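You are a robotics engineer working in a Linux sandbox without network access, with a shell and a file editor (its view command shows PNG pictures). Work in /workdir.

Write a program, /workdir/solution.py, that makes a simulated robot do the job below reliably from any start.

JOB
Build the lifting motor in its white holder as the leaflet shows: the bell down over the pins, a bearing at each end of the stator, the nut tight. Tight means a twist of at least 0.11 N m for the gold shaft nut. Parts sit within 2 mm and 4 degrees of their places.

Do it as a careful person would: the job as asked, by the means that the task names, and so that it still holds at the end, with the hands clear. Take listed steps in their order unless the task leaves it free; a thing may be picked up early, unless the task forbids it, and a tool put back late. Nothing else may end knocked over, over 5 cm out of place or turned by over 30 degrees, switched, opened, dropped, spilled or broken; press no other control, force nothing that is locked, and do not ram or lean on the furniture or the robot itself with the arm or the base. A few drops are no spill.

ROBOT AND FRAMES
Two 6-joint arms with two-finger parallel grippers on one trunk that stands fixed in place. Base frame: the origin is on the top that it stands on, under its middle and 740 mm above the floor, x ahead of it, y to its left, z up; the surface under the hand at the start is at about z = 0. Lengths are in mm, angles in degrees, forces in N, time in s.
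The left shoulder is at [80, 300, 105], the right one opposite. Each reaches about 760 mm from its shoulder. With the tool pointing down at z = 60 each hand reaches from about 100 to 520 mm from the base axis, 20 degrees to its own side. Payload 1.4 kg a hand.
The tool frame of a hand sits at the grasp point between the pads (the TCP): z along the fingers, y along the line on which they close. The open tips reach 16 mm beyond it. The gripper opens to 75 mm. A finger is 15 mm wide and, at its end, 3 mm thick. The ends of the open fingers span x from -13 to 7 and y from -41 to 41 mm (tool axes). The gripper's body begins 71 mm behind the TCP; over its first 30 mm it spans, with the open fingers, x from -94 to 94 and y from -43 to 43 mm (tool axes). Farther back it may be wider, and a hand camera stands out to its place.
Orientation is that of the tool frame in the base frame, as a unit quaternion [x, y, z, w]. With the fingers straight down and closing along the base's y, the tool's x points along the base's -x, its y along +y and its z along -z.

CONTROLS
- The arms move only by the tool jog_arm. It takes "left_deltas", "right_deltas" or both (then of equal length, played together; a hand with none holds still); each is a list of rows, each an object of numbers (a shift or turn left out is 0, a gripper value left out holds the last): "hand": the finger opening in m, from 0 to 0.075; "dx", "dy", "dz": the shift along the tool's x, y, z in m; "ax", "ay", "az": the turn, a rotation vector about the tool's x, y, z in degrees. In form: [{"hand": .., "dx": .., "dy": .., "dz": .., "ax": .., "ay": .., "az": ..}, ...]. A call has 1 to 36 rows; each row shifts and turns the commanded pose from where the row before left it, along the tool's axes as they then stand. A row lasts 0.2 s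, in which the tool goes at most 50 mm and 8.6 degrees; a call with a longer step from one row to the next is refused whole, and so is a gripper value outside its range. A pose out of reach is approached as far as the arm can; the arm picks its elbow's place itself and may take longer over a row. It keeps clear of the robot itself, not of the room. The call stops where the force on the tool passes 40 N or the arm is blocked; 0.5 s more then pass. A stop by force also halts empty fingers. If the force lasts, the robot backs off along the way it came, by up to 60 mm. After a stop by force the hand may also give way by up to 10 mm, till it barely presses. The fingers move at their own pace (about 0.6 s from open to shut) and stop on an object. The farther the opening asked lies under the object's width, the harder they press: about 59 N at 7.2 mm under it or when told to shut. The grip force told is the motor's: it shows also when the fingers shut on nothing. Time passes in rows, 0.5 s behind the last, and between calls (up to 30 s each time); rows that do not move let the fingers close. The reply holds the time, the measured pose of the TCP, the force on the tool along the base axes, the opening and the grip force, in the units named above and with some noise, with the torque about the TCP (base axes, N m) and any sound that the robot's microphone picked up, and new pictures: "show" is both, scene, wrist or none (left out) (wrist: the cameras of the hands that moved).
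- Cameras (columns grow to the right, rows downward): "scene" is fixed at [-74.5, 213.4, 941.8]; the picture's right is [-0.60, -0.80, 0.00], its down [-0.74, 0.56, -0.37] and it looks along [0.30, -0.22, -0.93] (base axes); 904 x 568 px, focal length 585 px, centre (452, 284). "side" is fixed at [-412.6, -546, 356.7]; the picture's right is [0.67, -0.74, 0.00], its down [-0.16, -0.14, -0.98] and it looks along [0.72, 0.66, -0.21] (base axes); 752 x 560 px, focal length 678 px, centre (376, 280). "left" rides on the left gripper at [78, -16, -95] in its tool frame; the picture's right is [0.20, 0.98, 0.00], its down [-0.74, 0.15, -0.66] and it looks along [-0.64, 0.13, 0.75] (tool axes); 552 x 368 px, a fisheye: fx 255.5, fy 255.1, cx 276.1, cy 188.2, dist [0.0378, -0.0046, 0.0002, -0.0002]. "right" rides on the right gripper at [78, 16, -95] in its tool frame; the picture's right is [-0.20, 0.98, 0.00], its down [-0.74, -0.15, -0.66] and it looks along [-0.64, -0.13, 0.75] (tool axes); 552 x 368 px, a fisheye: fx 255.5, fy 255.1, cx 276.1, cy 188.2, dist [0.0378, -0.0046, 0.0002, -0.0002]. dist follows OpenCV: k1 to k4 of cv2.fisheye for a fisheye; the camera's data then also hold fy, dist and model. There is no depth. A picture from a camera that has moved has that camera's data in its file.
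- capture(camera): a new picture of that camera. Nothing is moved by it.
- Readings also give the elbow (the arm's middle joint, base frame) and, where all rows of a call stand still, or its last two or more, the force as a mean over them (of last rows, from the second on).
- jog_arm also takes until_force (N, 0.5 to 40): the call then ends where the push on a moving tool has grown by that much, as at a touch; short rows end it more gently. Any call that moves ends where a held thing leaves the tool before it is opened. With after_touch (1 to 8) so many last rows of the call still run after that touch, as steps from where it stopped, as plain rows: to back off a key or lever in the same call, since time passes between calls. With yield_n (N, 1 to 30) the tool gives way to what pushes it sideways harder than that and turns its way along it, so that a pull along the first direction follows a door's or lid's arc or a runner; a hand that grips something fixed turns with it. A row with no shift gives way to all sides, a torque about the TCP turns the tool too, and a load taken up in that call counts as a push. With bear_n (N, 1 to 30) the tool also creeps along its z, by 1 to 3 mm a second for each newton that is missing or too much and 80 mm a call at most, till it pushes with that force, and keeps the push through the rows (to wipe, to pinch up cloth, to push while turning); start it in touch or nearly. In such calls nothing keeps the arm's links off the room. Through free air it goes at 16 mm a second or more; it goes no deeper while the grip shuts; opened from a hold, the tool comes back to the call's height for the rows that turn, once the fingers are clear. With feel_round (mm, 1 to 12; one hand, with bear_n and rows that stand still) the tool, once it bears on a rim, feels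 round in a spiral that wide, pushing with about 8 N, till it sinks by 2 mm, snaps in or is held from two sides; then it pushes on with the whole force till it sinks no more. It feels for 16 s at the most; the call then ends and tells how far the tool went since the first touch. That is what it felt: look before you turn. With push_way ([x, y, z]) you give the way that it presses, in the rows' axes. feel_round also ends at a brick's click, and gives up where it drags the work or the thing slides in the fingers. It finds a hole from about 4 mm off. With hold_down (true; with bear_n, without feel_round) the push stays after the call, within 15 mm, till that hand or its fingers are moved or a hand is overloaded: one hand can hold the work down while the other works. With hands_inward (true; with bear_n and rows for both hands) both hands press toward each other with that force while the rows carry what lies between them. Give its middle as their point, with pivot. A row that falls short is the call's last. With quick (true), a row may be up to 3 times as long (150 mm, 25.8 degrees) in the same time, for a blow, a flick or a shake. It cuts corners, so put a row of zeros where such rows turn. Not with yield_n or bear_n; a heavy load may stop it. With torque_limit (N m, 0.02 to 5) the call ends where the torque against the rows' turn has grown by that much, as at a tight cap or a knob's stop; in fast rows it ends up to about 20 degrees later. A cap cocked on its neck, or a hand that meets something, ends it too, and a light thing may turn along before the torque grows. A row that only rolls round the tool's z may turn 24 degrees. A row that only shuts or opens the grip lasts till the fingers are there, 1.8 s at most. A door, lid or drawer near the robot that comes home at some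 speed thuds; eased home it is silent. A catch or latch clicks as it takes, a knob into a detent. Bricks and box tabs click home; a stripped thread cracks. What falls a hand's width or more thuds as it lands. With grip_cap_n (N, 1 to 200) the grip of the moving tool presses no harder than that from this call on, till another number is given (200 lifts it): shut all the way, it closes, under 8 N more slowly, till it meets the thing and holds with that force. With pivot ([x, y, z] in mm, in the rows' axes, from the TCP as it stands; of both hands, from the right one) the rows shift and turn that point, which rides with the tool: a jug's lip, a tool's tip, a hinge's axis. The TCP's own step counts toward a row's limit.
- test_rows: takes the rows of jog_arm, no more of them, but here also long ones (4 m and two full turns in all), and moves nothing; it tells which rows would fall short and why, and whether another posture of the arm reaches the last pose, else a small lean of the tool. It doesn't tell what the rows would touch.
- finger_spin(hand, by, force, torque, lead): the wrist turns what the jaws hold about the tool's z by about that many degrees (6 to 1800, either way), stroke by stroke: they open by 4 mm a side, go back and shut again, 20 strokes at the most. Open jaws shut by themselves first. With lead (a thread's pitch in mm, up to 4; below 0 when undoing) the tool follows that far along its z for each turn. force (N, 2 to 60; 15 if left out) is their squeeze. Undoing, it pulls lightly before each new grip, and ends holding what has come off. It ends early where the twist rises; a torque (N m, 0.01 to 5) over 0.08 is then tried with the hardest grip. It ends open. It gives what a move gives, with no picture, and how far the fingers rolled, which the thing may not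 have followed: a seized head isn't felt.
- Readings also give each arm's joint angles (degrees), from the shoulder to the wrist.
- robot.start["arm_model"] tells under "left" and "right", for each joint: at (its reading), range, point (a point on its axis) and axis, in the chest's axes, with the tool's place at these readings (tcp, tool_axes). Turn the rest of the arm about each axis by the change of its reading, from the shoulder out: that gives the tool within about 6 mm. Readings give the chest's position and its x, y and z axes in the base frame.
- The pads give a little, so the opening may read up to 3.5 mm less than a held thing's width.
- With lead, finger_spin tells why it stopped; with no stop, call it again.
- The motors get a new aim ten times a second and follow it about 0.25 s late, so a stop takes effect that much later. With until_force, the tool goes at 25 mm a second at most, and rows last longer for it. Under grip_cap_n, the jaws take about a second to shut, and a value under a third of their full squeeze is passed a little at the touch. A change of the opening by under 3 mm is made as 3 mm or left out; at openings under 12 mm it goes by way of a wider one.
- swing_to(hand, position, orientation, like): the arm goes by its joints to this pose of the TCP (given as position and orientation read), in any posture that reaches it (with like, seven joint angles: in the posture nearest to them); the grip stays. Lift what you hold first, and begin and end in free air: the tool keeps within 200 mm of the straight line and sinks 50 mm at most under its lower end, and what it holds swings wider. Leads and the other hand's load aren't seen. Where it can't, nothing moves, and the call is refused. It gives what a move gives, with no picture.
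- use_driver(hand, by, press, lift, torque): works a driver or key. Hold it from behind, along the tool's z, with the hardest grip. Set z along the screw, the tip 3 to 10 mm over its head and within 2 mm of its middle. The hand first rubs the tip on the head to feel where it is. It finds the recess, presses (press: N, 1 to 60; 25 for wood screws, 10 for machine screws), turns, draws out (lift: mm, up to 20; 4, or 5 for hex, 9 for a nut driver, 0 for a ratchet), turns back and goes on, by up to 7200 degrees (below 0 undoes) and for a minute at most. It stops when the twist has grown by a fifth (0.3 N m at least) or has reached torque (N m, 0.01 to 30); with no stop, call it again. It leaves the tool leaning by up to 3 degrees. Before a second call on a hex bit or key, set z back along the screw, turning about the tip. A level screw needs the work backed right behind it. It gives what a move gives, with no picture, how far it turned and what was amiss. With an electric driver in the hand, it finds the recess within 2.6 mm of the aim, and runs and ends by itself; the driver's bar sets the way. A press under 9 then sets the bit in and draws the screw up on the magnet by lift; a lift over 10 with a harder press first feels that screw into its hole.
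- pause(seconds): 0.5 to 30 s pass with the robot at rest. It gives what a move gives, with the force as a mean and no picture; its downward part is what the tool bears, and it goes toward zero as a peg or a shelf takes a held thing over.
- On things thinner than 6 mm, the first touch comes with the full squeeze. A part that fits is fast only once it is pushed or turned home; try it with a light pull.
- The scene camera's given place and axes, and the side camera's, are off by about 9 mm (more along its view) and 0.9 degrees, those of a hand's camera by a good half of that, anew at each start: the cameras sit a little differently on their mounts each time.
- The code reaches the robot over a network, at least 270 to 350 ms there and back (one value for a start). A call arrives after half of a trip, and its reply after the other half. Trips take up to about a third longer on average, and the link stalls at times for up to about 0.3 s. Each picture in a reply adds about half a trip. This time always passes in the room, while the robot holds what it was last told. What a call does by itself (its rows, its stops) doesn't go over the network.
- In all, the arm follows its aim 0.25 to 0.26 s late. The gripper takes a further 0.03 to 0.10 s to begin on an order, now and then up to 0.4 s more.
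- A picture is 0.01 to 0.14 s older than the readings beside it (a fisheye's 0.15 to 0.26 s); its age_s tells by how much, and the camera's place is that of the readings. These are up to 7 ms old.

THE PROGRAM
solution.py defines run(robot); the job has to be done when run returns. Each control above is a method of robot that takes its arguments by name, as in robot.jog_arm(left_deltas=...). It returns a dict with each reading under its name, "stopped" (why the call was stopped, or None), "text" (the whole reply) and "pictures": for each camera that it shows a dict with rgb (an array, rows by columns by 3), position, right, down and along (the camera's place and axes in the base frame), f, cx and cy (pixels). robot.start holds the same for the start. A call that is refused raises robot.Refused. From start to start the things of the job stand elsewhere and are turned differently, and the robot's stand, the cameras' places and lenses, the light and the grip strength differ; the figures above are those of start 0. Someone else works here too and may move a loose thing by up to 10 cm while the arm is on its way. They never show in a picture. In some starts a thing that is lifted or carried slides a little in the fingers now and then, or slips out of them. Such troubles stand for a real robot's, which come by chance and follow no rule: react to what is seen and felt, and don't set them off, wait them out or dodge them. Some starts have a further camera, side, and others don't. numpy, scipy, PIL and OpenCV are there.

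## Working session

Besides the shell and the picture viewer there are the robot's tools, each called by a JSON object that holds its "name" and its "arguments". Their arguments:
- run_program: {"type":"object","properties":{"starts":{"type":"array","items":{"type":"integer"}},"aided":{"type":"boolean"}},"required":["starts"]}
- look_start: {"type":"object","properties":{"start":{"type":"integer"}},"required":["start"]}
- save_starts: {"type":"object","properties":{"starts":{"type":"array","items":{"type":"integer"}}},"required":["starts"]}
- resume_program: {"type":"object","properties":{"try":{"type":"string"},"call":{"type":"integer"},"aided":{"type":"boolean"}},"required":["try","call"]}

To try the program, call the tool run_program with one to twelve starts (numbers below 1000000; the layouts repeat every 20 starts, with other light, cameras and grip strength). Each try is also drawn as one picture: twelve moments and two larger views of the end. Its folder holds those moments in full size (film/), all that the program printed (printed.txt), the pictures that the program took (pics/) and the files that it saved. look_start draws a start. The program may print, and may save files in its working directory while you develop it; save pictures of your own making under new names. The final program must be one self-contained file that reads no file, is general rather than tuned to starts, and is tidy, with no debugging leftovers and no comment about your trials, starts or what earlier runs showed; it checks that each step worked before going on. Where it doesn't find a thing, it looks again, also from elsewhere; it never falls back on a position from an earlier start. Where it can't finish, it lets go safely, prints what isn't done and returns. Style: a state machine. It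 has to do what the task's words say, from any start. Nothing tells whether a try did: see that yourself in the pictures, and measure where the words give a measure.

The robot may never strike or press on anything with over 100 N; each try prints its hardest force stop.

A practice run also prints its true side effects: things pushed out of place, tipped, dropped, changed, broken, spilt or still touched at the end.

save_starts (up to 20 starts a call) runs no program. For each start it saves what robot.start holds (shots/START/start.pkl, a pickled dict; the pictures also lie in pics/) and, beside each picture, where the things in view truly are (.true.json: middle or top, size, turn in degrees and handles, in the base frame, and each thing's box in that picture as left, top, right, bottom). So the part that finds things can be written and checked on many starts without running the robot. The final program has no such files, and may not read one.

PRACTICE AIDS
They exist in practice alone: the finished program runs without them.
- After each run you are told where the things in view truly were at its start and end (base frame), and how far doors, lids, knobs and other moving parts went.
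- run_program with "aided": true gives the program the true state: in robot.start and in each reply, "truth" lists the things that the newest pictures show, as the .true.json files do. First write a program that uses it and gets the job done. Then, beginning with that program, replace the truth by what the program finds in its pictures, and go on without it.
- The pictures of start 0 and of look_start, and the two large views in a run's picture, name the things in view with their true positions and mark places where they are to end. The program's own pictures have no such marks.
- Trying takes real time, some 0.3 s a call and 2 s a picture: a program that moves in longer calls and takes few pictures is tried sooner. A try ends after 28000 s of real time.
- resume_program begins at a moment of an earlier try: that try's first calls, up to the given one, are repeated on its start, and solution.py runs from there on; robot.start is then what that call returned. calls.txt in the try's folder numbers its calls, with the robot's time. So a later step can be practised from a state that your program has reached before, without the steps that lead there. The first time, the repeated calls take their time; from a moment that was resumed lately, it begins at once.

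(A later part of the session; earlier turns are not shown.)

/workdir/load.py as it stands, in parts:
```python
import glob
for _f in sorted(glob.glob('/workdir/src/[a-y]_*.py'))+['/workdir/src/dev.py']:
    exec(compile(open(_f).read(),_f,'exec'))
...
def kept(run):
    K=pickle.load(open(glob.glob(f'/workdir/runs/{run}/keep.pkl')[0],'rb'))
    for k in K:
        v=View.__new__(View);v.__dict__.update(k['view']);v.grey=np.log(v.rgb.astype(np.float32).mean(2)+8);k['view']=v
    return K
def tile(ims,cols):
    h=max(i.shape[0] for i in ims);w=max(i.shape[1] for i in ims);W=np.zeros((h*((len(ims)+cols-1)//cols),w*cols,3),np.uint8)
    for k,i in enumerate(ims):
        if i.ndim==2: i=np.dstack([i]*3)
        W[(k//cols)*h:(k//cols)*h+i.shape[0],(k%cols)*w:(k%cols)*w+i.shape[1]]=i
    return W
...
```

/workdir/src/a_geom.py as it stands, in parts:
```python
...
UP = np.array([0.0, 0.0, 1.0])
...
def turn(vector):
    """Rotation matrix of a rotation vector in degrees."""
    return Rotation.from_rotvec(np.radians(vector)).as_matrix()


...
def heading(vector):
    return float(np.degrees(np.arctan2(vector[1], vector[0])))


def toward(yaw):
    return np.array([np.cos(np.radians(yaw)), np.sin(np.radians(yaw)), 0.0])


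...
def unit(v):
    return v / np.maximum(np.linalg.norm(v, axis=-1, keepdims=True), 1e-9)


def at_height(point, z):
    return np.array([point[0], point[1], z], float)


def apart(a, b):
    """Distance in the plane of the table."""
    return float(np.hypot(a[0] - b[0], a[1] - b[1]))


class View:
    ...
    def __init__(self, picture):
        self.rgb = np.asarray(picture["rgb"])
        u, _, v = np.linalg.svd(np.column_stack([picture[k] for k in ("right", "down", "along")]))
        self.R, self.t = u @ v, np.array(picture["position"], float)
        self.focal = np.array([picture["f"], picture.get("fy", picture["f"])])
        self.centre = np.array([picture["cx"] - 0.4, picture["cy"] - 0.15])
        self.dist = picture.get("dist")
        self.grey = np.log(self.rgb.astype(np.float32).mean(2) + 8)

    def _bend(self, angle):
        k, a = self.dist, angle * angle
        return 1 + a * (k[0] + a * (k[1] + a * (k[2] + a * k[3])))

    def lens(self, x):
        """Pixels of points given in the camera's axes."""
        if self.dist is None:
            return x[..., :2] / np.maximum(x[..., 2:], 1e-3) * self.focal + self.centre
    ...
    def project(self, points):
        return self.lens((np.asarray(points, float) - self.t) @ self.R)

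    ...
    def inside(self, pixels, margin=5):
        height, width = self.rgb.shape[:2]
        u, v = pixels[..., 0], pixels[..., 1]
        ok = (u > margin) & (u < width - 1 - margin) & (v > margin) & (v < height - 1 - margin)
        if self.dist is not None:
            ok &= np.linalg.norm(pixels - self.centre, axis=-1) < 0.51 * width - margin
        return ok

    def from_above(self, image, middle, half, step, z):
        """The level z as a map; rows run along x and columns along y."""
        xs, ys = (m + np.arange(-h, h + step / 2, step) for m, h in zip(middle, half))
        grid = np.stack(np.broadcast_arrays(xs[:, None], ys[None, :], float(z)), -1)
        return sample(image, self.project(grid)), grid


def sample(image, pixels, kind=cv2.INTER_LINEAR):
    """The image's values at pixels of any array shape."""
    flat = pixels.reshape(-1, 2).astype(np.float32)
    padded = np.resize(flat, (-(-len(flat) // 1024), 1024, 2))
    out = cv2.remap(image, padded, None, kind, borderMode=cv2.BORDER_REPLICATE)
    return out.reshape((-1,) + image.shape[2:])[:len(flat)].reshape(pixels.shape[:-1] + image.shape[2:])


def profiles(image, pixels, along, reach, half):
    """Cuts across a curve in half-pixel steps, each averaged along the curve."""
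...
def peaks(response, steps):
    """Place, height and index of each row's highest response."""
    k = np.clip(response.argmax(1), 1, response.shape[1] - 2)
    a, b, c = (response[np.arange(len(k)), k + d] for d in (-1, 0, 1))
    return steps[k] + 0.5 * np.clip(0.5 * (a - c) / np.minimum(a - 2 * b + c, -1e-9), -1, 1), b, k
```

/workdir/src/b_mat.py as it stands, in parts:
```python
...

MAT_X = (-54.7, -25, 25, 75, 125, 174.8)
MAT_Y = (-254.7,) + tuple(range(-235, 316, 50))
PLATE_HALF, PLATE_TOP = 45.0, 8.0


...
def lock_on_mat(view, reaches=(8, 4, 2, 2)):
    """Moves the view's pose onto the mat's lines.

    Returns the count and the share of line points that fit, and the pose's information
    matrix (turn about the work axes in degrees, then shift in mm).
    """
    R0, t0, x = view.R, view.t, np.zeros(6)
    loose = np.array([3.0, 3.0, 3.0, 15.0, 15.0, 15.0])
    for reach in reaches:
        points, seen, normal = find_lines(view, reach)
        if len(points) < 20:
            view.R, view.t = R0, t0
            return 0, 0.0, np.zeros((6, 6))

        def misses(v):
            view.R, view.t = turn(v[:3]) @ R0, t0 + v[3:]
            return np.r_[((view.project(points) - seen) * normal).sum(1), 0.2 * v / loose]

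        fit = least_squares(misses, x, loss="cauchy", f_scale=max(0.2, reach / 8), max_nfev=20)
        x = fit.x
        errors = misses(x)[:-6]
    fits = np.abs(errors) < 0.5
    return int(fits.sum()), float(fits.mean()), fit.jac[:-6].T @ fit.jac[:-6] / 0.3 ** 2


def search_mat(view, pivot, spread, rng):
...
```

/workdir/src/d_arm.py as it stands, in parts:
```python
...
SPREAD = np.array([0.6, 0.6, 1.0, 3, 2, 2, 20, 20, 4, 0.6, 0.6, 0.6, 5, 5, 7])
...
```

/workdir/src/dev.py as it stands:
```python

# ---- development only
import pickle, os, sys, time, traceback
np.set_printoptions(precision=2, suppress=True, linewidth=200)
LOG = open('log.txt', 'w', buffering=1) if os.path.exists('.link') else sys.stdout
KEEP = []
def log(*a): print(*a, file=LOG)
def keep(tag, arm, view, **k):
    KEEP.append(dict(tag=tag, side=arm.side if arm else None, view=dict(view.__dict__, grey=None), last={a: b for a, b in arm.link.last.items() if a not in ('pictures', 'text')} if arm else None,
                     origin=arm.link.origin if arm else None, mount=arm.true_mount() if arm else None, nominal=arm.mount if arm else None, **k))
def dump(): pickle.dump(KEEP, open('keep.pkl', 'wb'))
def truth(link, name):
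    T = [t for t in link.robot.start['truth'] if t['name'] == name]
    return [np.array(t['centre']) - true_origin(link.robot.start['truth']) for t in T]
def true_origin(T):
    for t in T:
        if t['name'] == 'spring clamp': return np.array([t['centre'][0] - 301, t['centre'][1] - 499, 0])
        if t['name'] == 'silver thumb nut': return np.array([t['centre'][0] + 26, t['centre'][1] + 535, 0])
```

```bash
cd /workdir; python3 - <<'E'
import re
s=open('src/b_mat.py').read()
s=s.replace('''MAT_X = (-54.7, -25, 25, 75, 125, 174.8)
MAT_Y = (-254.7,) + tuple(range(-235, 316, 50))
PLATE_HALF, PLATE_TOP = 45.0, 8.0
''','''MAT_X = np.array([-54.7, -25, 25, 75, 125, 174.8]) - 0.3
MAT_Y = np.r_[-254.7, -235:316:50] - 1.4
PLATE_HALF, PLATE_TOP = 45.0, 8.0
''')
s=s.replace('''    fits = np.abs(errors) < 0.5
''','''    fits = np.abs(errors) < 0.5
    if fits.sum() > 20:
        view.balance(seen[fits] + 3 * normal[fits])
''')
open('src/b_mat.py','w').write(s)
s=open('src/a_geom.py').read()
s=s.replace('''        self.grey = np.log(self.rgb.astype(np.float32).mean(2) + 8)
''','''        self.grey = np.log(self.rgb.astype(np.float32).mean(2) + 8)
        self.colour = (self.rgb / 140).astype(np.float32)

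    def balance(self, pixels):
        """Scales the colours so that these pixels, which show the grey mat, come to 1."""
        shades = sample(self.rgb.astype(np.float32), pixels)
        tint = np.median(shades / (shades.mean(1, keepdims=True) + 1e-6), 0)
        self.colour = (self.rgb / (tint * np.median(shades.mean(1)))).astype(np.float32)
''')
open('src/a_geom.py','w').write(s)
s=open('src/dev.py').read()
s=s.replace("grey=None","grey=None, colour=None").replace("- 301","- 297").replace("+ 26","+ 30")
open('src/dev.py','w').write(s)
s=open('load.py').read()
s=s.replace("k['view']=v\n","k['view']=v\n        v.colour=(v.rgb/140).astype(np.float32)\n        if run.startswith('004') and k['tag']!='scene': v.t=v.t-[.3,1.4,0];v.tool=(v.tool[0],v.tool[1]-[.3,1.4,0])\n        R,t=v.R,v.t;lock_on_mat(v,(2,));v.R,v.t=R,t\n")
open('load.py','w').write(s)
E
cat > src/c_parts.py <<'E'

# ---------------------------------------------------------------- recognising the parts

BRIGHT, BLUE = np.full(3, 1 / 3), np.array([-0.5, -0.5, 1.0])
RED, GOLD = np.array([1.0, -0.5, -0.5]), np.array([0.5, 0.5, -1.3])
PALE = np.array([0.0, 0.5, 0.5])
ROUND, FAR, NEAR = (-174, 174), (100, 260), (-70, 70)


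class Kind:
    """A round part: its size, how it is gripped and the circles that show on it.

    A circle is (radius, height over the part's foot, the colour that grows outward across
    it, the arc that shows in degrees from the side that faces the camera).
    """

    def __init__(self, name, radius, height, top, tips, circles):
        self.name, self.radius, self.height, self.top = name, radius, height, top
        self.tips, self.circles = tips, circles


BELL = Kind("bell", radius=29.0, height=48.0, top=24.0, tips=11.0, circles=[
    (29.15, 24.55, -RED, FAR), (28.65, 0.85, -RED, NEAR),
    (26.95, 23.4, RED, ROUND), (25.15, 22.85, PALE, ROUND)])
BEARING = Kind("bearing", radius=11.0, height=7.0, top=7.0, tips=0.5, circles=[
    (9.5, 6.83, -BLUE, ROUND), (5.78, 6.83, BLUE, ROUND)])
STATOR = Kind("stator", radius=22.4, height=31.0, top=31.0, tips=21.0, circles=[
    (22.4, 31.05, BRIGHT, FAR), (23.28, 14.85, -RED, NEAR), (11.1, 30.1, BRIGHT, ROUND)])
NUT = Kind("nut", radius=13.3, height=16.0, top=16.0, tips=6.0, circles=[
    (13.1, 15.6, -GOLD, FAR), (4.1, 16.0, GOLD, ROUND),
    (13.28, 6.9, -GOLD, (35, 85)), (13.28, 6.9, -GOLD, (-85, -35))])
RING = Kind("holder", radius=36.0, height=15.0, top=15.0, tips=0.0, circles=[
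    (36.05, 15.03, -BRIGHT, ROUND), (29.2, 13.45, BRIGHT, ROUND)])


class Seen:
    """A part's foot, its axis, and the share of its outline that fits the picture."""

    def __init__(self, kind, foot, axis=UP, quality=0.0):
        self.kind, self.foot, self.axis, self.quality = kind, np.array(foot, float), axis, quality

    def tilt(self):
        return float(np.degrees(np.arccos(np.clip(self.axis[2], -1, 1))))

    def axes(self):
        return tip_over(self.axis)

    def middle(self):
        return self.foot + self.axis * self.kind.top


def tip_over(axis):
    """The shortest turn that takes the vertical to this axis."""
    return turn(unit(np.cross(UP, axis)) * np.degrees(np.arccos(np.clip(axis[2], -1, 1))))


def circle_samples(radius, z, colour, arc, facing, spacing=1.5, middle=(0, 0)):
    count = int(np.clip(np.radians(arc[1] - arc[0]) * radius / spacing, 8, 40))
    a = np.radians(facing + np.linspace(*arc, count))
    points = np.c_[middle[0] + radius * np.cos(a), middle[1] + radius * np.sin(a), np.full(count, z)]
    return points, np.c_[-np.sin(a), np.cos(a), 0 * a], np.tile(colour, (count, 1))


def outline(view, seen, screws=False):
    """Points, ways and colours of the edges that a part shows to a camera, in its own axes."""
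    facing = heading((view.t - seen.foot) @ seen.axes())
    pieces = [circle_samples(*circle, facing) for circle in seen.kind.circles]
    if screws and seen.kind is STATOR:
        first = phase(view, seen, BRIGHT, (16, 17, 18, 19), STATOR.top, 4)[0]
        pieces += [circle_samples(2.6, STATOR.top, -BRIGHT, ROUND, 0, 1.3, 17.5 * toward(first + a))
                   for a in (0, 90, 180, 270)]
    return [np.concatenate(column) for column in zip(*pieces)]


def phase(view, seen, colour, radii, z, count):
    """Direction and strength of a pattern that repeats count times round a part's axis."""
    a = np.radians(np.arange(0, 360, 3))
    ring = np.concatenate([np.c_[r * np.cos(a), r * np.sin(a), 0 * a + z] for r in radii])
    values = sample(view.colour, view.project(seen.foot + ring @ seen.axes().T)) @ colour
    wave = (values * np.exp(1j * count * np.tile(a, len(radii)))).mean()
    return float(np.degrees(np.angle(wave)) / count), float(abs(wave))


def find_edges(image, pixels, along, colours, reach):
    """Which edge samples show within reach pixels, where they show, and their normals."""
    cut, steps, normal = profiles(image, pixels, along, reach + 0.5, 0.8)
    rise = np.einsum("nsc,nc->ns", cut[:, 2:] - cut[:, :-2], colours)
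    offset, height, _ = peaks(rise, steps[1:-1])
    return (height > 0.025) & (np.abs(offset) < reach - 0.3), pixels + normal * offset[:, None], normal


def edge_score(view, pixels, along, colours, blur):
    """How well the picture has these edges; pixels has a leading axis of trial placings."""
    normal = np.stack([-along[..., 1], along[..., 0]], -1)
    image = cv2.GaussianBlur(view.colour, (0, 0), blur)
    rise = sample(image, pixels + blur * normal) - sample(image, pixels - blur * normal)
    return np.clip((rise * colours).sum(-1), -0.1, 0.2).mean(-1)


def slide_to_edges(view, seen, span):
    """Shifts a part, level, by up to span mm to where its outline fits the picture best."""
    points, ways, colours = outline(view, seen)
    points, ways = points @ seen.axes().T, ways @ seen.axes().T
    foot = seen.foot
    for half, step, blur in ((span, 1.0, 1.5), (1.0, 0.5, 0.8)):
        shifts = np.arange(-half, half + 0.01, step)
        feet = foot + np.stack(np.meshgrid(shifts, shifts, [0.0]), -1).reshape(-1, 3)
        along = unit(view.project(foot + points + 0.1 * ways) - view.project(foot + points))
        foot = feet[edge_score(view, view.project(feet[:, None] + points), along, colours, blur).argmax()]
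    return Seen(seen.kind, foot, seen.axis)


def fit_part(view, seen, play, tilt_play, frame=np.eye(3), about=None, reaches=(3, 2, 1.5)):
    """Fits a part's pose to the picture's edges.

    It is expected as about (else as seen), give or take play mm along the frame's axes and
    tilt_play degrees round them.
    """
    about = about or seen
    spread = np.r_[np.broadcast_to(play, 3), np.broadcast_to(tilt_play, 3)]
    start = tip_over(about.axis)

    def pose(x):
        axes = turn(frame @ x[3:]) @ start
        return about.middle() + frame @ x[:3] - axes[:, 2] * seen.kind.top, axes

    x = np.r_[(seen.middle() - about.middle()) @ frame, np.degrees(np.cross(about.axis, seen.axis)) @ frame]
    for stage, reach in enumerate(reaches):
        foot, axes = pose(x)
        now = Seen(seen.kind, foot, axes[:, 2])
        points, ways, colours = outline(view, now, screws=stage > 0)
        points, ways = (v @ now.axes().T @ axes for v in (points, ways))
        pixels = view.project(foot + points @ axes.T)
        along = unit(view.project(foot + (points + 0.1 * ways) @ axes.T) - pixels)
        found, edges, normal = find_edges(view.colour, pixels, along, colours, reach)
        found &= view.inside(pixels, 3)

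        def misses(v):
            foot, axes = pose(v)
            off = ((view.project(foot + points[found] @ axes.T) - edges[found]) * normal[found]).sum(1)
            return np.r_[np.sign(off) * np.sqrt(np.log1p((off / 0.4) ** 2)) * 0.6, v / spread]

        x = least_squares(misses, x, x_scale=np.minimum(spread, 1), max_nfev=12).x
    foot, axes = pose(x)
    off = ((view.project(foot + points @ axes.T) - edges) * normal).sum(1)
    return Seen(seen.kind, foot, axes[:, 2], float((found & (np.abs(off) < 0.7)).mean()))


def colour_mask(colour, kind):
    r, g, b = np.moveaxis(colour, -1, 0)
    if kind is BELL:
        return (r > 1.9 * g) & (r > 1.9 * b) & (r > 0.3)
    if kind is BEARING:
        return (b > 1.3 * r) & (b > 1.2 * g) & (b > 0.4)
    if kind is NUT:
        return (b < 0.47 * r) & (b < 0.62 * g) & (g > 0.5 * r) & (r > 0.45)
    return colour.mean(-1) < 0.5


def proposals(view, kind, middle, half, level, count):
    """Places, best first, where a patch of the part's colour and size lies alone."""
    colour, grid = view.from_above(view.colour, middle, half, 1.5, level + kind.top)
    mask = (colour_mask(colour, kind) & view.inside(view.project(grid), 2)).astype(np.float32)
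    reach = int(kind.radius * 1.7 / 1.5) + 3
    distance = 1.5 * np.hypot(*np.mgrid[-reach:reach + 1, -reach:reach + 1])
    disc = distance < kind.radius
    around = (distance > kind.radius * 1.25) & (distance < 1.5 * reach)
    score = cv2.filter2D(mask, -1, (disc / disc.sum() - 1.3 * around / around.sum()).astype(np.float32))
    best = (score == cv2.dilate(score, np.ones((reach, reach)))) & (score > 0.12)
    places = []
    for place in grid[best][np.argsort(-score[best])]:
        if len(places) < count and all(apart(place, other) > kind.radius for other in places):
            places.append(at_height(place, level))
    return places


def find_parts(view, kind, middle, half, level, count=6):
    """Upright parts of a kind that may stand at this level round a place, best first."""
    found = []
    for place in proposals(view, kind, middle, half, level, count):
        seen = slide_to_edges(view, Seen(kind, place), 3 if kind in (BEARING, NUT) else 8)
        found.append(fit_part(view, seen, (5, 5, 0.1), 0.3))
    return sorted(found, key=lambda seen: -seen.quality)


def spoke_angle(view, bell):
    """Direction of one of the bell's six spokes, and how clearly they show."""
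    return phase(view, bell, RED, (12, 14, 16, 18, 20), 4.0, 6)


# ---------------------------------------------------------------- the fingers

TIP = 14.0
# A finger's outline in the tool's axes; y counts outward from its pad.
FINGER_EDGE = np.array([[-17.75, 0, 0], [-4.67, 0, 13.82], [5.89, 0, 13.83],
                        [5.89, 2.77, 13.83], [6.12, 4.68, 2.0]])


def finger_outline(width, side):
    corners = FINGER_EDGE.copy()
    corners[:, 1] = side * (width / 2 + corners[:, 1])
    shares = [np.linspace(0.15, 0.85, 8)] * 2 + [np.array([0.35, 0.5, 0.65]), np.linspace(0.15, 0.85, 8)]
    pieces = [(a + (b - a) * s[:, None], np.tile(side * unit(b - a), (len(s), 1)))
              for a, b, s in zip(corners[:-1], corners[1:], shares)]
    return [np.concatenate(column) for column in zip(*pieces)]


def find_fingers(views, mount, width):
    """The open fingers' edges in a hand camera, from pictures with different backgrounds."""
    view = views[0]
    image = np.mean([v.colour for v in views], 0).astype(np.float32)
    shifts = np.stack(np.meshgrid(*[np.arange(-30.0, 31)] * 2), -1).reshape(-1, 1, 2)
    blurred = cv2.GaussianBlur(image, (0, 0), 1.2) @ BRIGHT.astype(np.float32)
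    found = []
    for side in (-1, 1):
        points, ways = finger_outline(width, side)
        pixels = view.lens((points - mount[1]) @ mount[0])
        along = unit(view.lens((points + 0.1 * ways - mount[1]) @ mount[0]) - pixels)
        step = 1.5 * np.stack([-along[:, 1], along[:, 0]], 1)
        fall = sample(blurred, pixels + shifts - step) - sample(blurred, pixels + shifts + step)
        pixels = pixels + shifts[np.clip(fall, -0.1, 0.4).mean(1).argmax()]
        ok, edges, normal = find_edges(image, pixels, along, np.tile(-BRIGHT, (len(points), 1)), 2.5)
        if ok.mean() < 0.7:
            return None
        found.append((points[ok], edges[ok], normal[ok]))
    return (view.lens, *[np.concatenate(column) for column in zip(*found)])


def finger_misses(fingers, R, t):
    lens, points, edges, normal = fingers
    off = ((lens((points - t) @ R) - edges) * normal).sum(1)
    return np.sign(off) * np.sqrt(np.log1p((off / 0.6) ** 2))

E
cat > t_parts.py <<'E'
from load import *
KD=dict(bearing=(BEARING,20),nut=(NUT,20),bell=(BELL,0),stator=(STATOR,0))
for run,C in (('004_start19',dict(bearing=(36,174),nut=(49,222),bell=(-62,106),stator=(-142,-174))),('004_start2',dict(bearing=(106,185),nut=(98,234),bell=(-105,112),stator=(5,-256)))):
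    K=kept(run)
    for n,(kind,lev) in KD.items():
        A=[];t0=time.time()
        for k in [k for k in K if k['tag']==n]:
            v=k['view'];F=find_parts(v,kind,C[n],(40,40),lev)
            if not F: print('  none');continue
            s=F[0];fr=fit_part(v,s,10,10);A.append(np.r_[s.foot[:2],s.quality,fr.foot[2]-lev,np.degrees(fr.axis[:2]),spoke_angle(v,s) if kind is BELL else (0,0)])
        A=np.array(A);print(run,n,'%.2fs'%((time.time()-t0)/len(A)),np.median(A[:,:2],0));A[:,:2]-=np.median(A[:,:2],0);print(A.T[:8 if kind is BELL else 6])
    for side in ('left','right'):
        ks=[k for k in K if k['side']==side and k['tag']=='cal'];m=ks[0]['nominal'];f=find_fingers([k['view'] for k in ks[:3]],m,74.9)
        r=least_squares(lambda x:np.r_[finger_misses(f,m[0]@turn(x[:3]),m[1]+m[0]@x[3:]),x/SPREAD[9:]],np.zeros(6));print(side,len(f[1]),r.x,r.cost,([k for k in K if k['side']==side][-2]['mount'][1]-m[1])@m[0])
E
python3 t_parts.py
```

```text
004_start19 bearing 0.03s [ 35.95 173.56]
[[-0.07 -0.06  0.01 -0.03  0.   -0.05  0.11  0.27  0.01]
 [ 0.    0.05 -0.1  -0.02  0.   -0.07  0.01 -0.23  0.06]
 [ 1.    1.    1.    1.    1.    1.    1.    0.8   1.  ]
 [ 1.38  0.13 -3.14 -0.03 -1.82  1.27 -2.33 -3.63  2.41]
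 [ 0.55  1.31 -1.69  0.21  0.01  0.13 -0.74 -3.66  0.12]
 [ 0.85  0.62  0.71  0.42  1.09 -0.13 -0.96  1.58  1.15]]
004_start19 nut 0.04s [ 48.85 221.89]
[[ 0.    0.16  0.04 -0.01 -0.19 -0.04 -0.01  0.14  0.19]
 [ 0.    0.08 -0.18  0.    0.3  -0.12 -0.23 -0.13  0.09]
 [ 0.8   0.86  0.71  0.84  0.7   0.84  0.64  0.73  0.84]
 [ 0.96 -0.25 -0.21 -0.13 -0.51  0.1   3.23 -0.5  -0.37]
 [ 2.89  0.4  -1.77  2.66 -0.44  2.51  2.7  -1.41  3.93]
 [ 0.6  -0.86  0.8   1.32  0.21  1.9   1.2   0.41  1.4 ]]
004_start19 bell 0.05s [-62.08 105.81]
[[  0.     0.05 -32.17   0.09  12.76  -0.08 -42.5  -35.33   0.15]
 [  0.     0.    33.63  -0.01  40.57  -0.05 -11.66  39.56  -0.07]
 [  0.94   0.69   0.09   0.92   0.09   0.99   0.09   0.1    0.95]
 [  0.04   1.07  -1.25   0.64   1.69   0.21   2.83   3.06   0.06]
 [  0.07   0.85  -1.21  -0.15  -0.93   0.04   2.34   1.11   0.05]
 [  0.01   2.64   1.39  -0.34  -1.94   0.14  -2.6   -1.16  -0.01]
 [ 15.16  15.18   9.18  15.22 -13.3   15.09 -28.74  -0.33  15.12]
 [  0.16   0.23   0.01   0.23   0.01   0.15   0.     0.     0.15]]
004_start19 stator 0.05s [-142.33 -173.48]
[[ 0.09  0.   -0.11  0.25  0.06 -0.05 -0.15 -0.18  0.09]
 [ 0.02 -0.08 -0.17  0.    0.17 -0.22  0.19  0.16 -0.13]
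 [ 0.93  0.71  0.93  0.91  0.95  0.92  0.95  0.98  0.89]
 [ 0.05  1.23 -0.15 -0.62 -0.    0.38  0.59  0.42  0.35]
 [ 0.05 -1.28  0.28 -0.05  0.52  0.24  0.17  0.15 -0.51]
 [ 0.24 -0.03 -0.11  0.02  0.05 -0.3   0.38  0.25  0.22]]
left 54 [-0.31  0.01  0.49 -2.12  3.99 -1.93] 2.6553833950608565 [-2.03  3.95 -2.44]
right 53 [ 0.01  0.23 -0.3   2.12 -1.13  3.15] 2.195289962349001 [ 2.55 -1.79  2.88]
004_start2 bearing 0.03s [106.33 184.87]
[[-0.07 -0.03  0.05  0.01 -0.04 -0.02  0.08  0.45  0.  ]
 [-0.03  0.04 -0.13  0.05  0.18  0.   -0.07 -0.27  0.03]
 [ 1.    1.    0.82  1.    0.97  1.    0.93  0.66  1.  ]
 [ 0.68  0.19 -4.36  0.33 -3.11  0.83 -3.6  -2.44 -0.4 ]
 [ 0.33 -0.96 -3.05 -0.17 -0.6   0.52 -2.61 -3.81 -1.13]
 [ 0.44  2.67  1.73 -0.07  2.36 -0.13 -2.48  2.04  0.78]]
004_start2 nut 0.04s [ 98.01 234.2 ]
[[ 0.02  0.04 -0.19  0.   -0.06 -0.05 -0.13  0.19  0.22]
 [ 0.11 -0.01 -0.06  0.04  0.4   0.   -0.34 -0.12  0.13]
 [ 0.7   0.71  0.71  0.64  0.62  0.73  0.68  0.66  0.68]
 [-0.05 -1.19 -1.71 -0.08 -1.02  0.5  -1.52 -0.4  -3.46]
 [ 4.8   4.27 -1.97 -1.63  0.24 -4.14 -0.51 -1.22  3.72]
 [-0.07 -1.69  0.66 -4.37  2.65  4.12 -2.01  1.06 -0.34]]
004_start2 bell 0.04s [-105.44  111.86]
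[[  0.     0.11   2.75  -0.01  22.88  -0.08 -27.96 -36.97   0.13]
 [ -0.2   -0.11   4.54   0.    38.93  -0.06   0.23  36.79  -0.14]
 [  0.94   0.88   0.17   0.94   0.11   0.97   0.14   0.07   0.93]
 [  0.02   0.16   3.03   0.54  -1.75   0.09   0.45  -0.17  -0.16]
 [  0.22  -0.44   5.27   0.08   2.29   0.02   3.44   3.69  -0.3 ]
 [  0.26   0.61   3.83  -0.13   0.08   0.39  -1.5    0.5    0.08]
 [ 15.2   15.08  10.31  15.06  -0.07  15.13  -3.16  17.81  15.49]
 [  0.14   0.18   0.02   0.23   0.     0.11   0.01   0.     0.13]]
004_start2 stator 0.05s [   4.79 -255.85]
[[ 0.   31.32 -0.16 11.97  0.09 -0.02 -0.14 -0.17  0.04]
 [ 0.03 10.68 -0.22 42.01  0.   -0.2  -0.43 -0.37  0.01]
 [ 0.84  0.1   0.96  0.18  0.58  0.18  0.91  0.84  0.84]
 [-0.65 -4.43 -0.17  4.96 -0.09  0.7  -0.05  0.12 -0.76]
 [ 0.05  2.03  0.41 -2.34  0.72 -3.27  0.17  0.13  0.07]
 [-0.45  1.26 -0.28 -5.24 -0.04  2.2   0.65 -0.12 -0.54]]
left 54 [  0.07   0.28   0.3    2.85  -3.   -12.82] 3.485180875095728 [  2.73  -1.06 -13.09]
right 54 [ 0.09  0.18 -0.35 -2.32 -3.08 -2.95] 1.756811355080748 [-2.01 -4.79 -3.82]
```

```bash
cd /workdir && ls && cat build.sh && wc -l src/*.py && cat src/a_geom.py src/b_mat.py
```

```text
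__pycache__
ba.py
build.sh
dims.py
exp.py
fing.py
holders.json
kin.py
lib0.py
load.py
mont.py
pics
reach0.py
runs
shots
solution.py
src
start0
t_parts.py
t_scene.py
trk.pkl
trk0.py
vis0.py
#!/bin/bash
# build.sh [experiment]
cd /workdir
cat src/[a-y]_*.py src/dev.py $1 > solution.py; python3 -m py_compile solution.py
  136 src/a_geom.py
  113 src/b_mat.py
  233 src/c_parts.py
  201 src/d_arm.py
   18 src/dev.py
  701 total
import cv2
import numpy as np
from scipy.optimize import least_squares
from scipy.spatial.transform import Rotation

UP = np.array([0.0, 0.0, 1.0])


# ---------------------------------------------------------------- geometry

def turn(vector):
    """Rotation matrix of a rotation vector in degrees."""
    return Rotation.from_rotvec(np.radians(vector)).as_matrix()


def turn_of(matrix):
    """Rotation vector, in degrees, of a rotation matrix."""
    return np.degrees(Rotation.from_matrix(matrix).as_rotvec())


def attitude(yaw, lean=0.0):
    """Tool axes: fingers down, camera looking toward yaw, fingers leaning that way."""
    return turn([0, 0, yaw]) @ turn([0, -lean, 0]) @ np.diag([-1.0, 1.0, -1.0])


def heading(vector):
    return float(np.degrees(np.arctan2(vector[1], vector[0])))


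def toward(yaw):
    return np.array([np.cos(np.radians(yaw)), np.sin(np.radians(yaw)), 0.0])


def wrap(angle, period=360.0):
    return (angle + period / 2) % period - period / 2


def unit(v):
    return v / np.maximum(np.linalg.norm(v, axis=-1, keepdims=True), 1e-9)


def at_height(point, z):
    return np.array([point[0], point[1], z], float)


def apart(a, b):
    """Distance in the plane of the table."""
    return float(np.hypot(a[0] - b[0], a[1] - b[1]))


class View:
    """A picture with its lens and its camera's pose (axes R, place t)."""

    def __init__(self, picture):
        self.rgb = np.asarray(picture["rgb"])
        u, _, v = np.linalg.svd(np.column_stack([picture[k] for k in ("right", "down", "along")]))
        self.R, self.t = u @ v, np.array(picture["position"], float)
        self.focal = np.array([picture["f"], picture.get("fy", picture["f"])])
        self.centre = np.array([picture["cx"] - 0.4, picture["cy"] - 0.15])
        self.dist = picture.get("dist")
        self.grey = np.log(self.rgb.astype(np.float32).mean(2) + 8)
        self.colour = (self.rgb / 140).astype(np.float32)

    def balance(self, pixels):
        """Scales the colours so that these pixels, which show the grey mat, come to 1."""
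        shades = sample(self.rgb.astype(np.float32), pixels)
        tint = np.median(shades / (shades.mean(1, keepdims=True) + 1e-6), 0)
        self.colour = (self.rgb / (tint * np.median(shades.mean(1)))).astype(np.float32)

    def _bend(self, angle):
        k, a = self.dist, angle * angle
        return 1 + a * (k[0] + a * (k[1] + a * (k[2] + a * k[3])))

    def lens(self, x):
        """Pixels of points given in the camera's axes."""
        if self.dist is None:
            return x[..., :2] / np.maximum(x[..., 2:], 1e-3) * self.focal + self.centre
        r = np.hypot(x[..., 0], x[..., 1]) + 1e-12
        angle = np.arctan2(r, x[..., 2])
        return x[..., :2] * (angle * self._bend(angle) / r)[..., None] * self.focal + self.centre

    def project(self, points):
        return self.lens((np.asarray(points, float) - self.t) @ self.R)

    def rays(self, pixels):
        x = (np.asarray(pixels, float) - self.centre) / self.focal
        if self.dist is None:
            return unit(np.concatenate([x, np.ones_like(x[..., :1])], -1)) @ self.R.T
        angle = r = np.linalg.norm(x, axis=-1, keepdims=True) + 1e-12
        for _ in range(6):
            angle = r / self._bend(angle)
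        return np.concatenate([x * np.sin(angle) / r, np.cos(angle)], -1) @ self.R.T

    def hit(self, pixels, z):
        """Where the rays of these pixels meet the level z."""
        rays = self.rays(pixels)
        return self.t + rays * (z - self.t[2]) / np.minimum(rays[..., 2:], -1e-3)

    def inside(self, pixels, margin=5):
        height, width = self.rgb.shape[:2]
        u, v = pixels[..., 0], pixels[..., 1]
        ok = (u > margin) & (u < width - 1 - margin) & (v > margin) & (v < height - 1 - margin)
        if self.dist is not None:
            ok &= np.linalg.norm(pixels - self.centre, axis=-1) < 0.51 * width - margin
        return ok

    def from_above(self, image, middle, half, step, z):
        """The level z as a map; rows run along x and columns along y."""
        xs, ys = (m + np.arange(-h, h + step / 2, step) for m, h in zip(middle, half))
        grid = np.stack(np.broadcast_arrays(xs[:, None], ys[None, :], float(z)), -1)
        return sample(image, self.project(grid)), grid


def sample(image, pixels, kind=cv2.INTER_LINEAR):
    """The image's values at pixels of any array shape."""
    flat = pixels.reshape(-1, 2).astype(np.float32)
    padded = np.resize(flat, (-(-len(flat) // 1024), 1024, 2))
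    out = cv2.remap(image, padded, None, kind, borderMode=cv2.BORDER_REPLICATE)
    return out.reshape((-1,) + image.shape[2:])[:len(flat)].reshape(pixels.shape[:-1] + image.shape[2:])


def profiles(image, pixels, along, reach, half):
    """Cuts across a curve in half-pixel steps, each averaged along the curve."""
    normal = np.stack([-along[:, 1], along[:, 0]], 1)
    steps = np.arange(-reach, reach + 0.01, 0.5)
    slide = np.linspace(-1, 1, 5)[None, :, None] * (along * np.reshape(half, (-1, 1)))[:, None]
    grid = (pixels[:, None] + normal[:, None] * steps[None, :, None])[:, :, None] + slide[:, None]
    return sample(image, grid, cv2.INTER_CUBIC).mean(2), steps, normal


def peaks(response, steps):
    """Place, height and index of each row's highest response."""
    k = np.clip(response.argmax(1), 1, response.shape[1] - 2)
    a, b, c = (response[np.arange(len(k)), k + d] for d in (-1, 0, 1))
    return steps[k] + 0.5 * np.clip(0.5 * (a - c) / np.minimum(a - 2 * b + c, -1e-9), -1, 1), b, k


# ---------------------------------------------------------------- the mat as a ruler
# All places are in the work frame: origin on the table under the holder's middle, axes
# along the mat's lines.

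MAT_X = np.array([-54.7, -25, 25, 75, 125, 174.8]) - 0.3
MAT_Y = np.r_[-254.7, -235:316:50] - 1.4
PLATE_HALF, PLATE_TOP = 45.0, 8.0


def mat_lines():
    rows = [(x, y, 0, 0, 1, 0) for x in MAT_X for y in range(-250, 311, 10)]
    rows += [(x, y, 0, 1, 0, 0) for y in MAT_Y for x in range(-50, 171, 10)]
    rows = np.array([r for r in rows if max(abs(r[0]), abs(r[1])) > PLATE_HALF + 5], float)
    return rows[:, :3], rows[:, 3:]


MAT_POINTS, MAT_WAYS = mat_lines()


def find_lines(view, reach):
    """Points of the mat's lines and where they show, within reach pixels of where expected."""
    pixels = view.project(MAT_POINTS)
    near = np.linalg.norm(MAT_POINTS - view.t, axis=1) < 1.9 * view.focal[0]
    keep = view.inside(pixels) & (near | (view.dist is None))
    points, pixels = MAT_POINTS[keep], pixels[keep]
    if len(points) < 10:
        return points[:0], pixels[:0], pixels[:0]
    along = view.project(points + MAT_WAYS[keep]) - pixels
    half = np.clip(5 * np.linalg.norm(along, axis=1), 2, 9)
    cut, steps, normal = profiles(view.grey, pixels, unit(along), reach + 3, half)
    left, middle, right = cut[:, :-10], cut[:, 5:-5], cut[:, 10:]
    offset, height, k = peaks(middle - (left + right) / 2, steps[5:-5])
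    each = np.arange(len(k))
    good = ((height > 0.012) & (np.abs(left - right)[each, k] < 1.2 * height + 0.01)
            & (np.abs(offset) < reach) & (middle[each, k] > np.log(45)))
    return points[good], (pixels + normal * offset[:, None])[good], normal[good]


def lock_on_mat(view, reaches=(8, 4, 2, 2)):
    """Moves the view's pose onto the mat's lines.

    Returns the count and the share of line points that fit, and the pose's information
    matrix (turn about the work axes in degrees, then shift in mm).
    """
    R0, t0, x = view.R, view.t, np.zeros(6)
    loose = np.array([3.0, 3.0, 3.0, 15.0, 15.0, 15.0])
    for reach in reaches:
        points, seen, normal = find_lines(view, reach)
        if len(points) < 20:
            view.R, view.t = R0, t0
            return 0, 0.0, np.zeros((6, 6))

        def misses(v):
            view.R, view.t = turn(v[:3]) @ R0, t0 + v[3:]
            return np.r_[((view.project(points) - seen) * normal).sum(1), 0.2 * v / loose]

        fit = least_squares(misses, x, loss="cauchy", f_scale=max(0.2, reach / 8), max_nfev=20)
        x = fit.x
        errors = misses(x)[:-6]
    fits = np.abs(errors) < 0.5
    if fits.sum() > 20:
        view.balance(seen[fits] + 3 * normal[fits])
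    return int(fits.sum()), float(fits.mean()), fit.jac[:-6].T @ fit.jac[:-6] / 0.3 ** 2


def search_mat(view, pivot, spread, rng):
    """Rough random search for the pose at which the mat's lines lie on bright ridges."""
    grey = cv2.GaussianBlur(view.grey, (0, 0), 0.8)
    ridges = np.clip(grey - cv2.morphologyEx(grey, cv2.MORPH_OPEN, np.ones((5, 5))), 0, 0.08)
    mean, spread = np.zeros(6), np.array(spread, float)
    for blur in (5, 4, 3, 2.5, 2, 1.5, 1.2, 1):
        score = cv2.GaussianBlur(ridges, (0, 0), blur) - cv2.GaussianBlur(ridges, (0, 0), 3 * blur)
        tries = np.vstack([mean, mean + rng.normal(size=(400, 6)) * spread])
        Q = turn(tries[:, :3])
        places = pivot + Q @ (view.t - pivot) + tries[:, 3:]
        pixels = view.lens((MAT_POINTS[None] - places[:, None]) @ (Q @ view.R))
        order = np.argsort(-(sample(score, pixels) * view.inside(pixels)).sum(1))
        mean, spread = tries[order[:8]].mean(0), 0.7 * tries[order[:20]].std(0) + 0.25 * spread
    Q = turn(mean[:3])
    view.R, view.t = Q @ view.R, pivot + Q @ (view.t - pivot) + mean[3:]


def find_holder(view, middle, half):
    """Place and match of the white square on the darker mat, in the view's present frame."""
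    white = view.rgb.min(2).astype(np.float32)
    top, grid = view.from_above(white, middle, (half[0] + 60, half[1] + 60), 2, PLATE_TOP)
    side = np.abs(np.arange(-60, 61, 2))
    square = (np.maximum(side[:, None], side[None, :]) < PLATE_HALF).astype(np.float32)
    match = cv2.matchTemplate(top, cv2.GaussianBlur(square, (0, 0), 1), cv2.TM_CCOEFF_NORMED)
    row, column = np.unravel_index(match.argmax(), match.shape)
    return at_height(grid[row + 30, column + 30], 0), float(match.max())


def lock_from_holder(view, half, rng):
    """Finds the holder near the work frame's origin, then the mat round it."""
    place, match = find_holder(view, (0, 0), half)
    if match < 0.45:
        return None
    R0, t0, best = view.R, view.t - place, None
    spread = (2.5, 2.5, 2.5, 2, 2, 5) if view.dist is not None else (1, 1, 1, 2, 2, 12)
    for _ in range(4):
        view.R, view.t = R0, t0
        search_mat(view, PLATE_TOP * UP, spread, rng)
        count, share, information = lock_on_mat(view)
        if best is None or count > best[0]:
            best = count, share, information, view.R, view.t
        if share > 0.75:
            break
    view.R, view.t = best[3:]
    on_holder = apart(find_holder(view, (0, 0), (20, 20))[0], (0, 0)) < 8
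    return best[2] if best[0] > 80 and best[1] > 0.5 and on_holder else None
```

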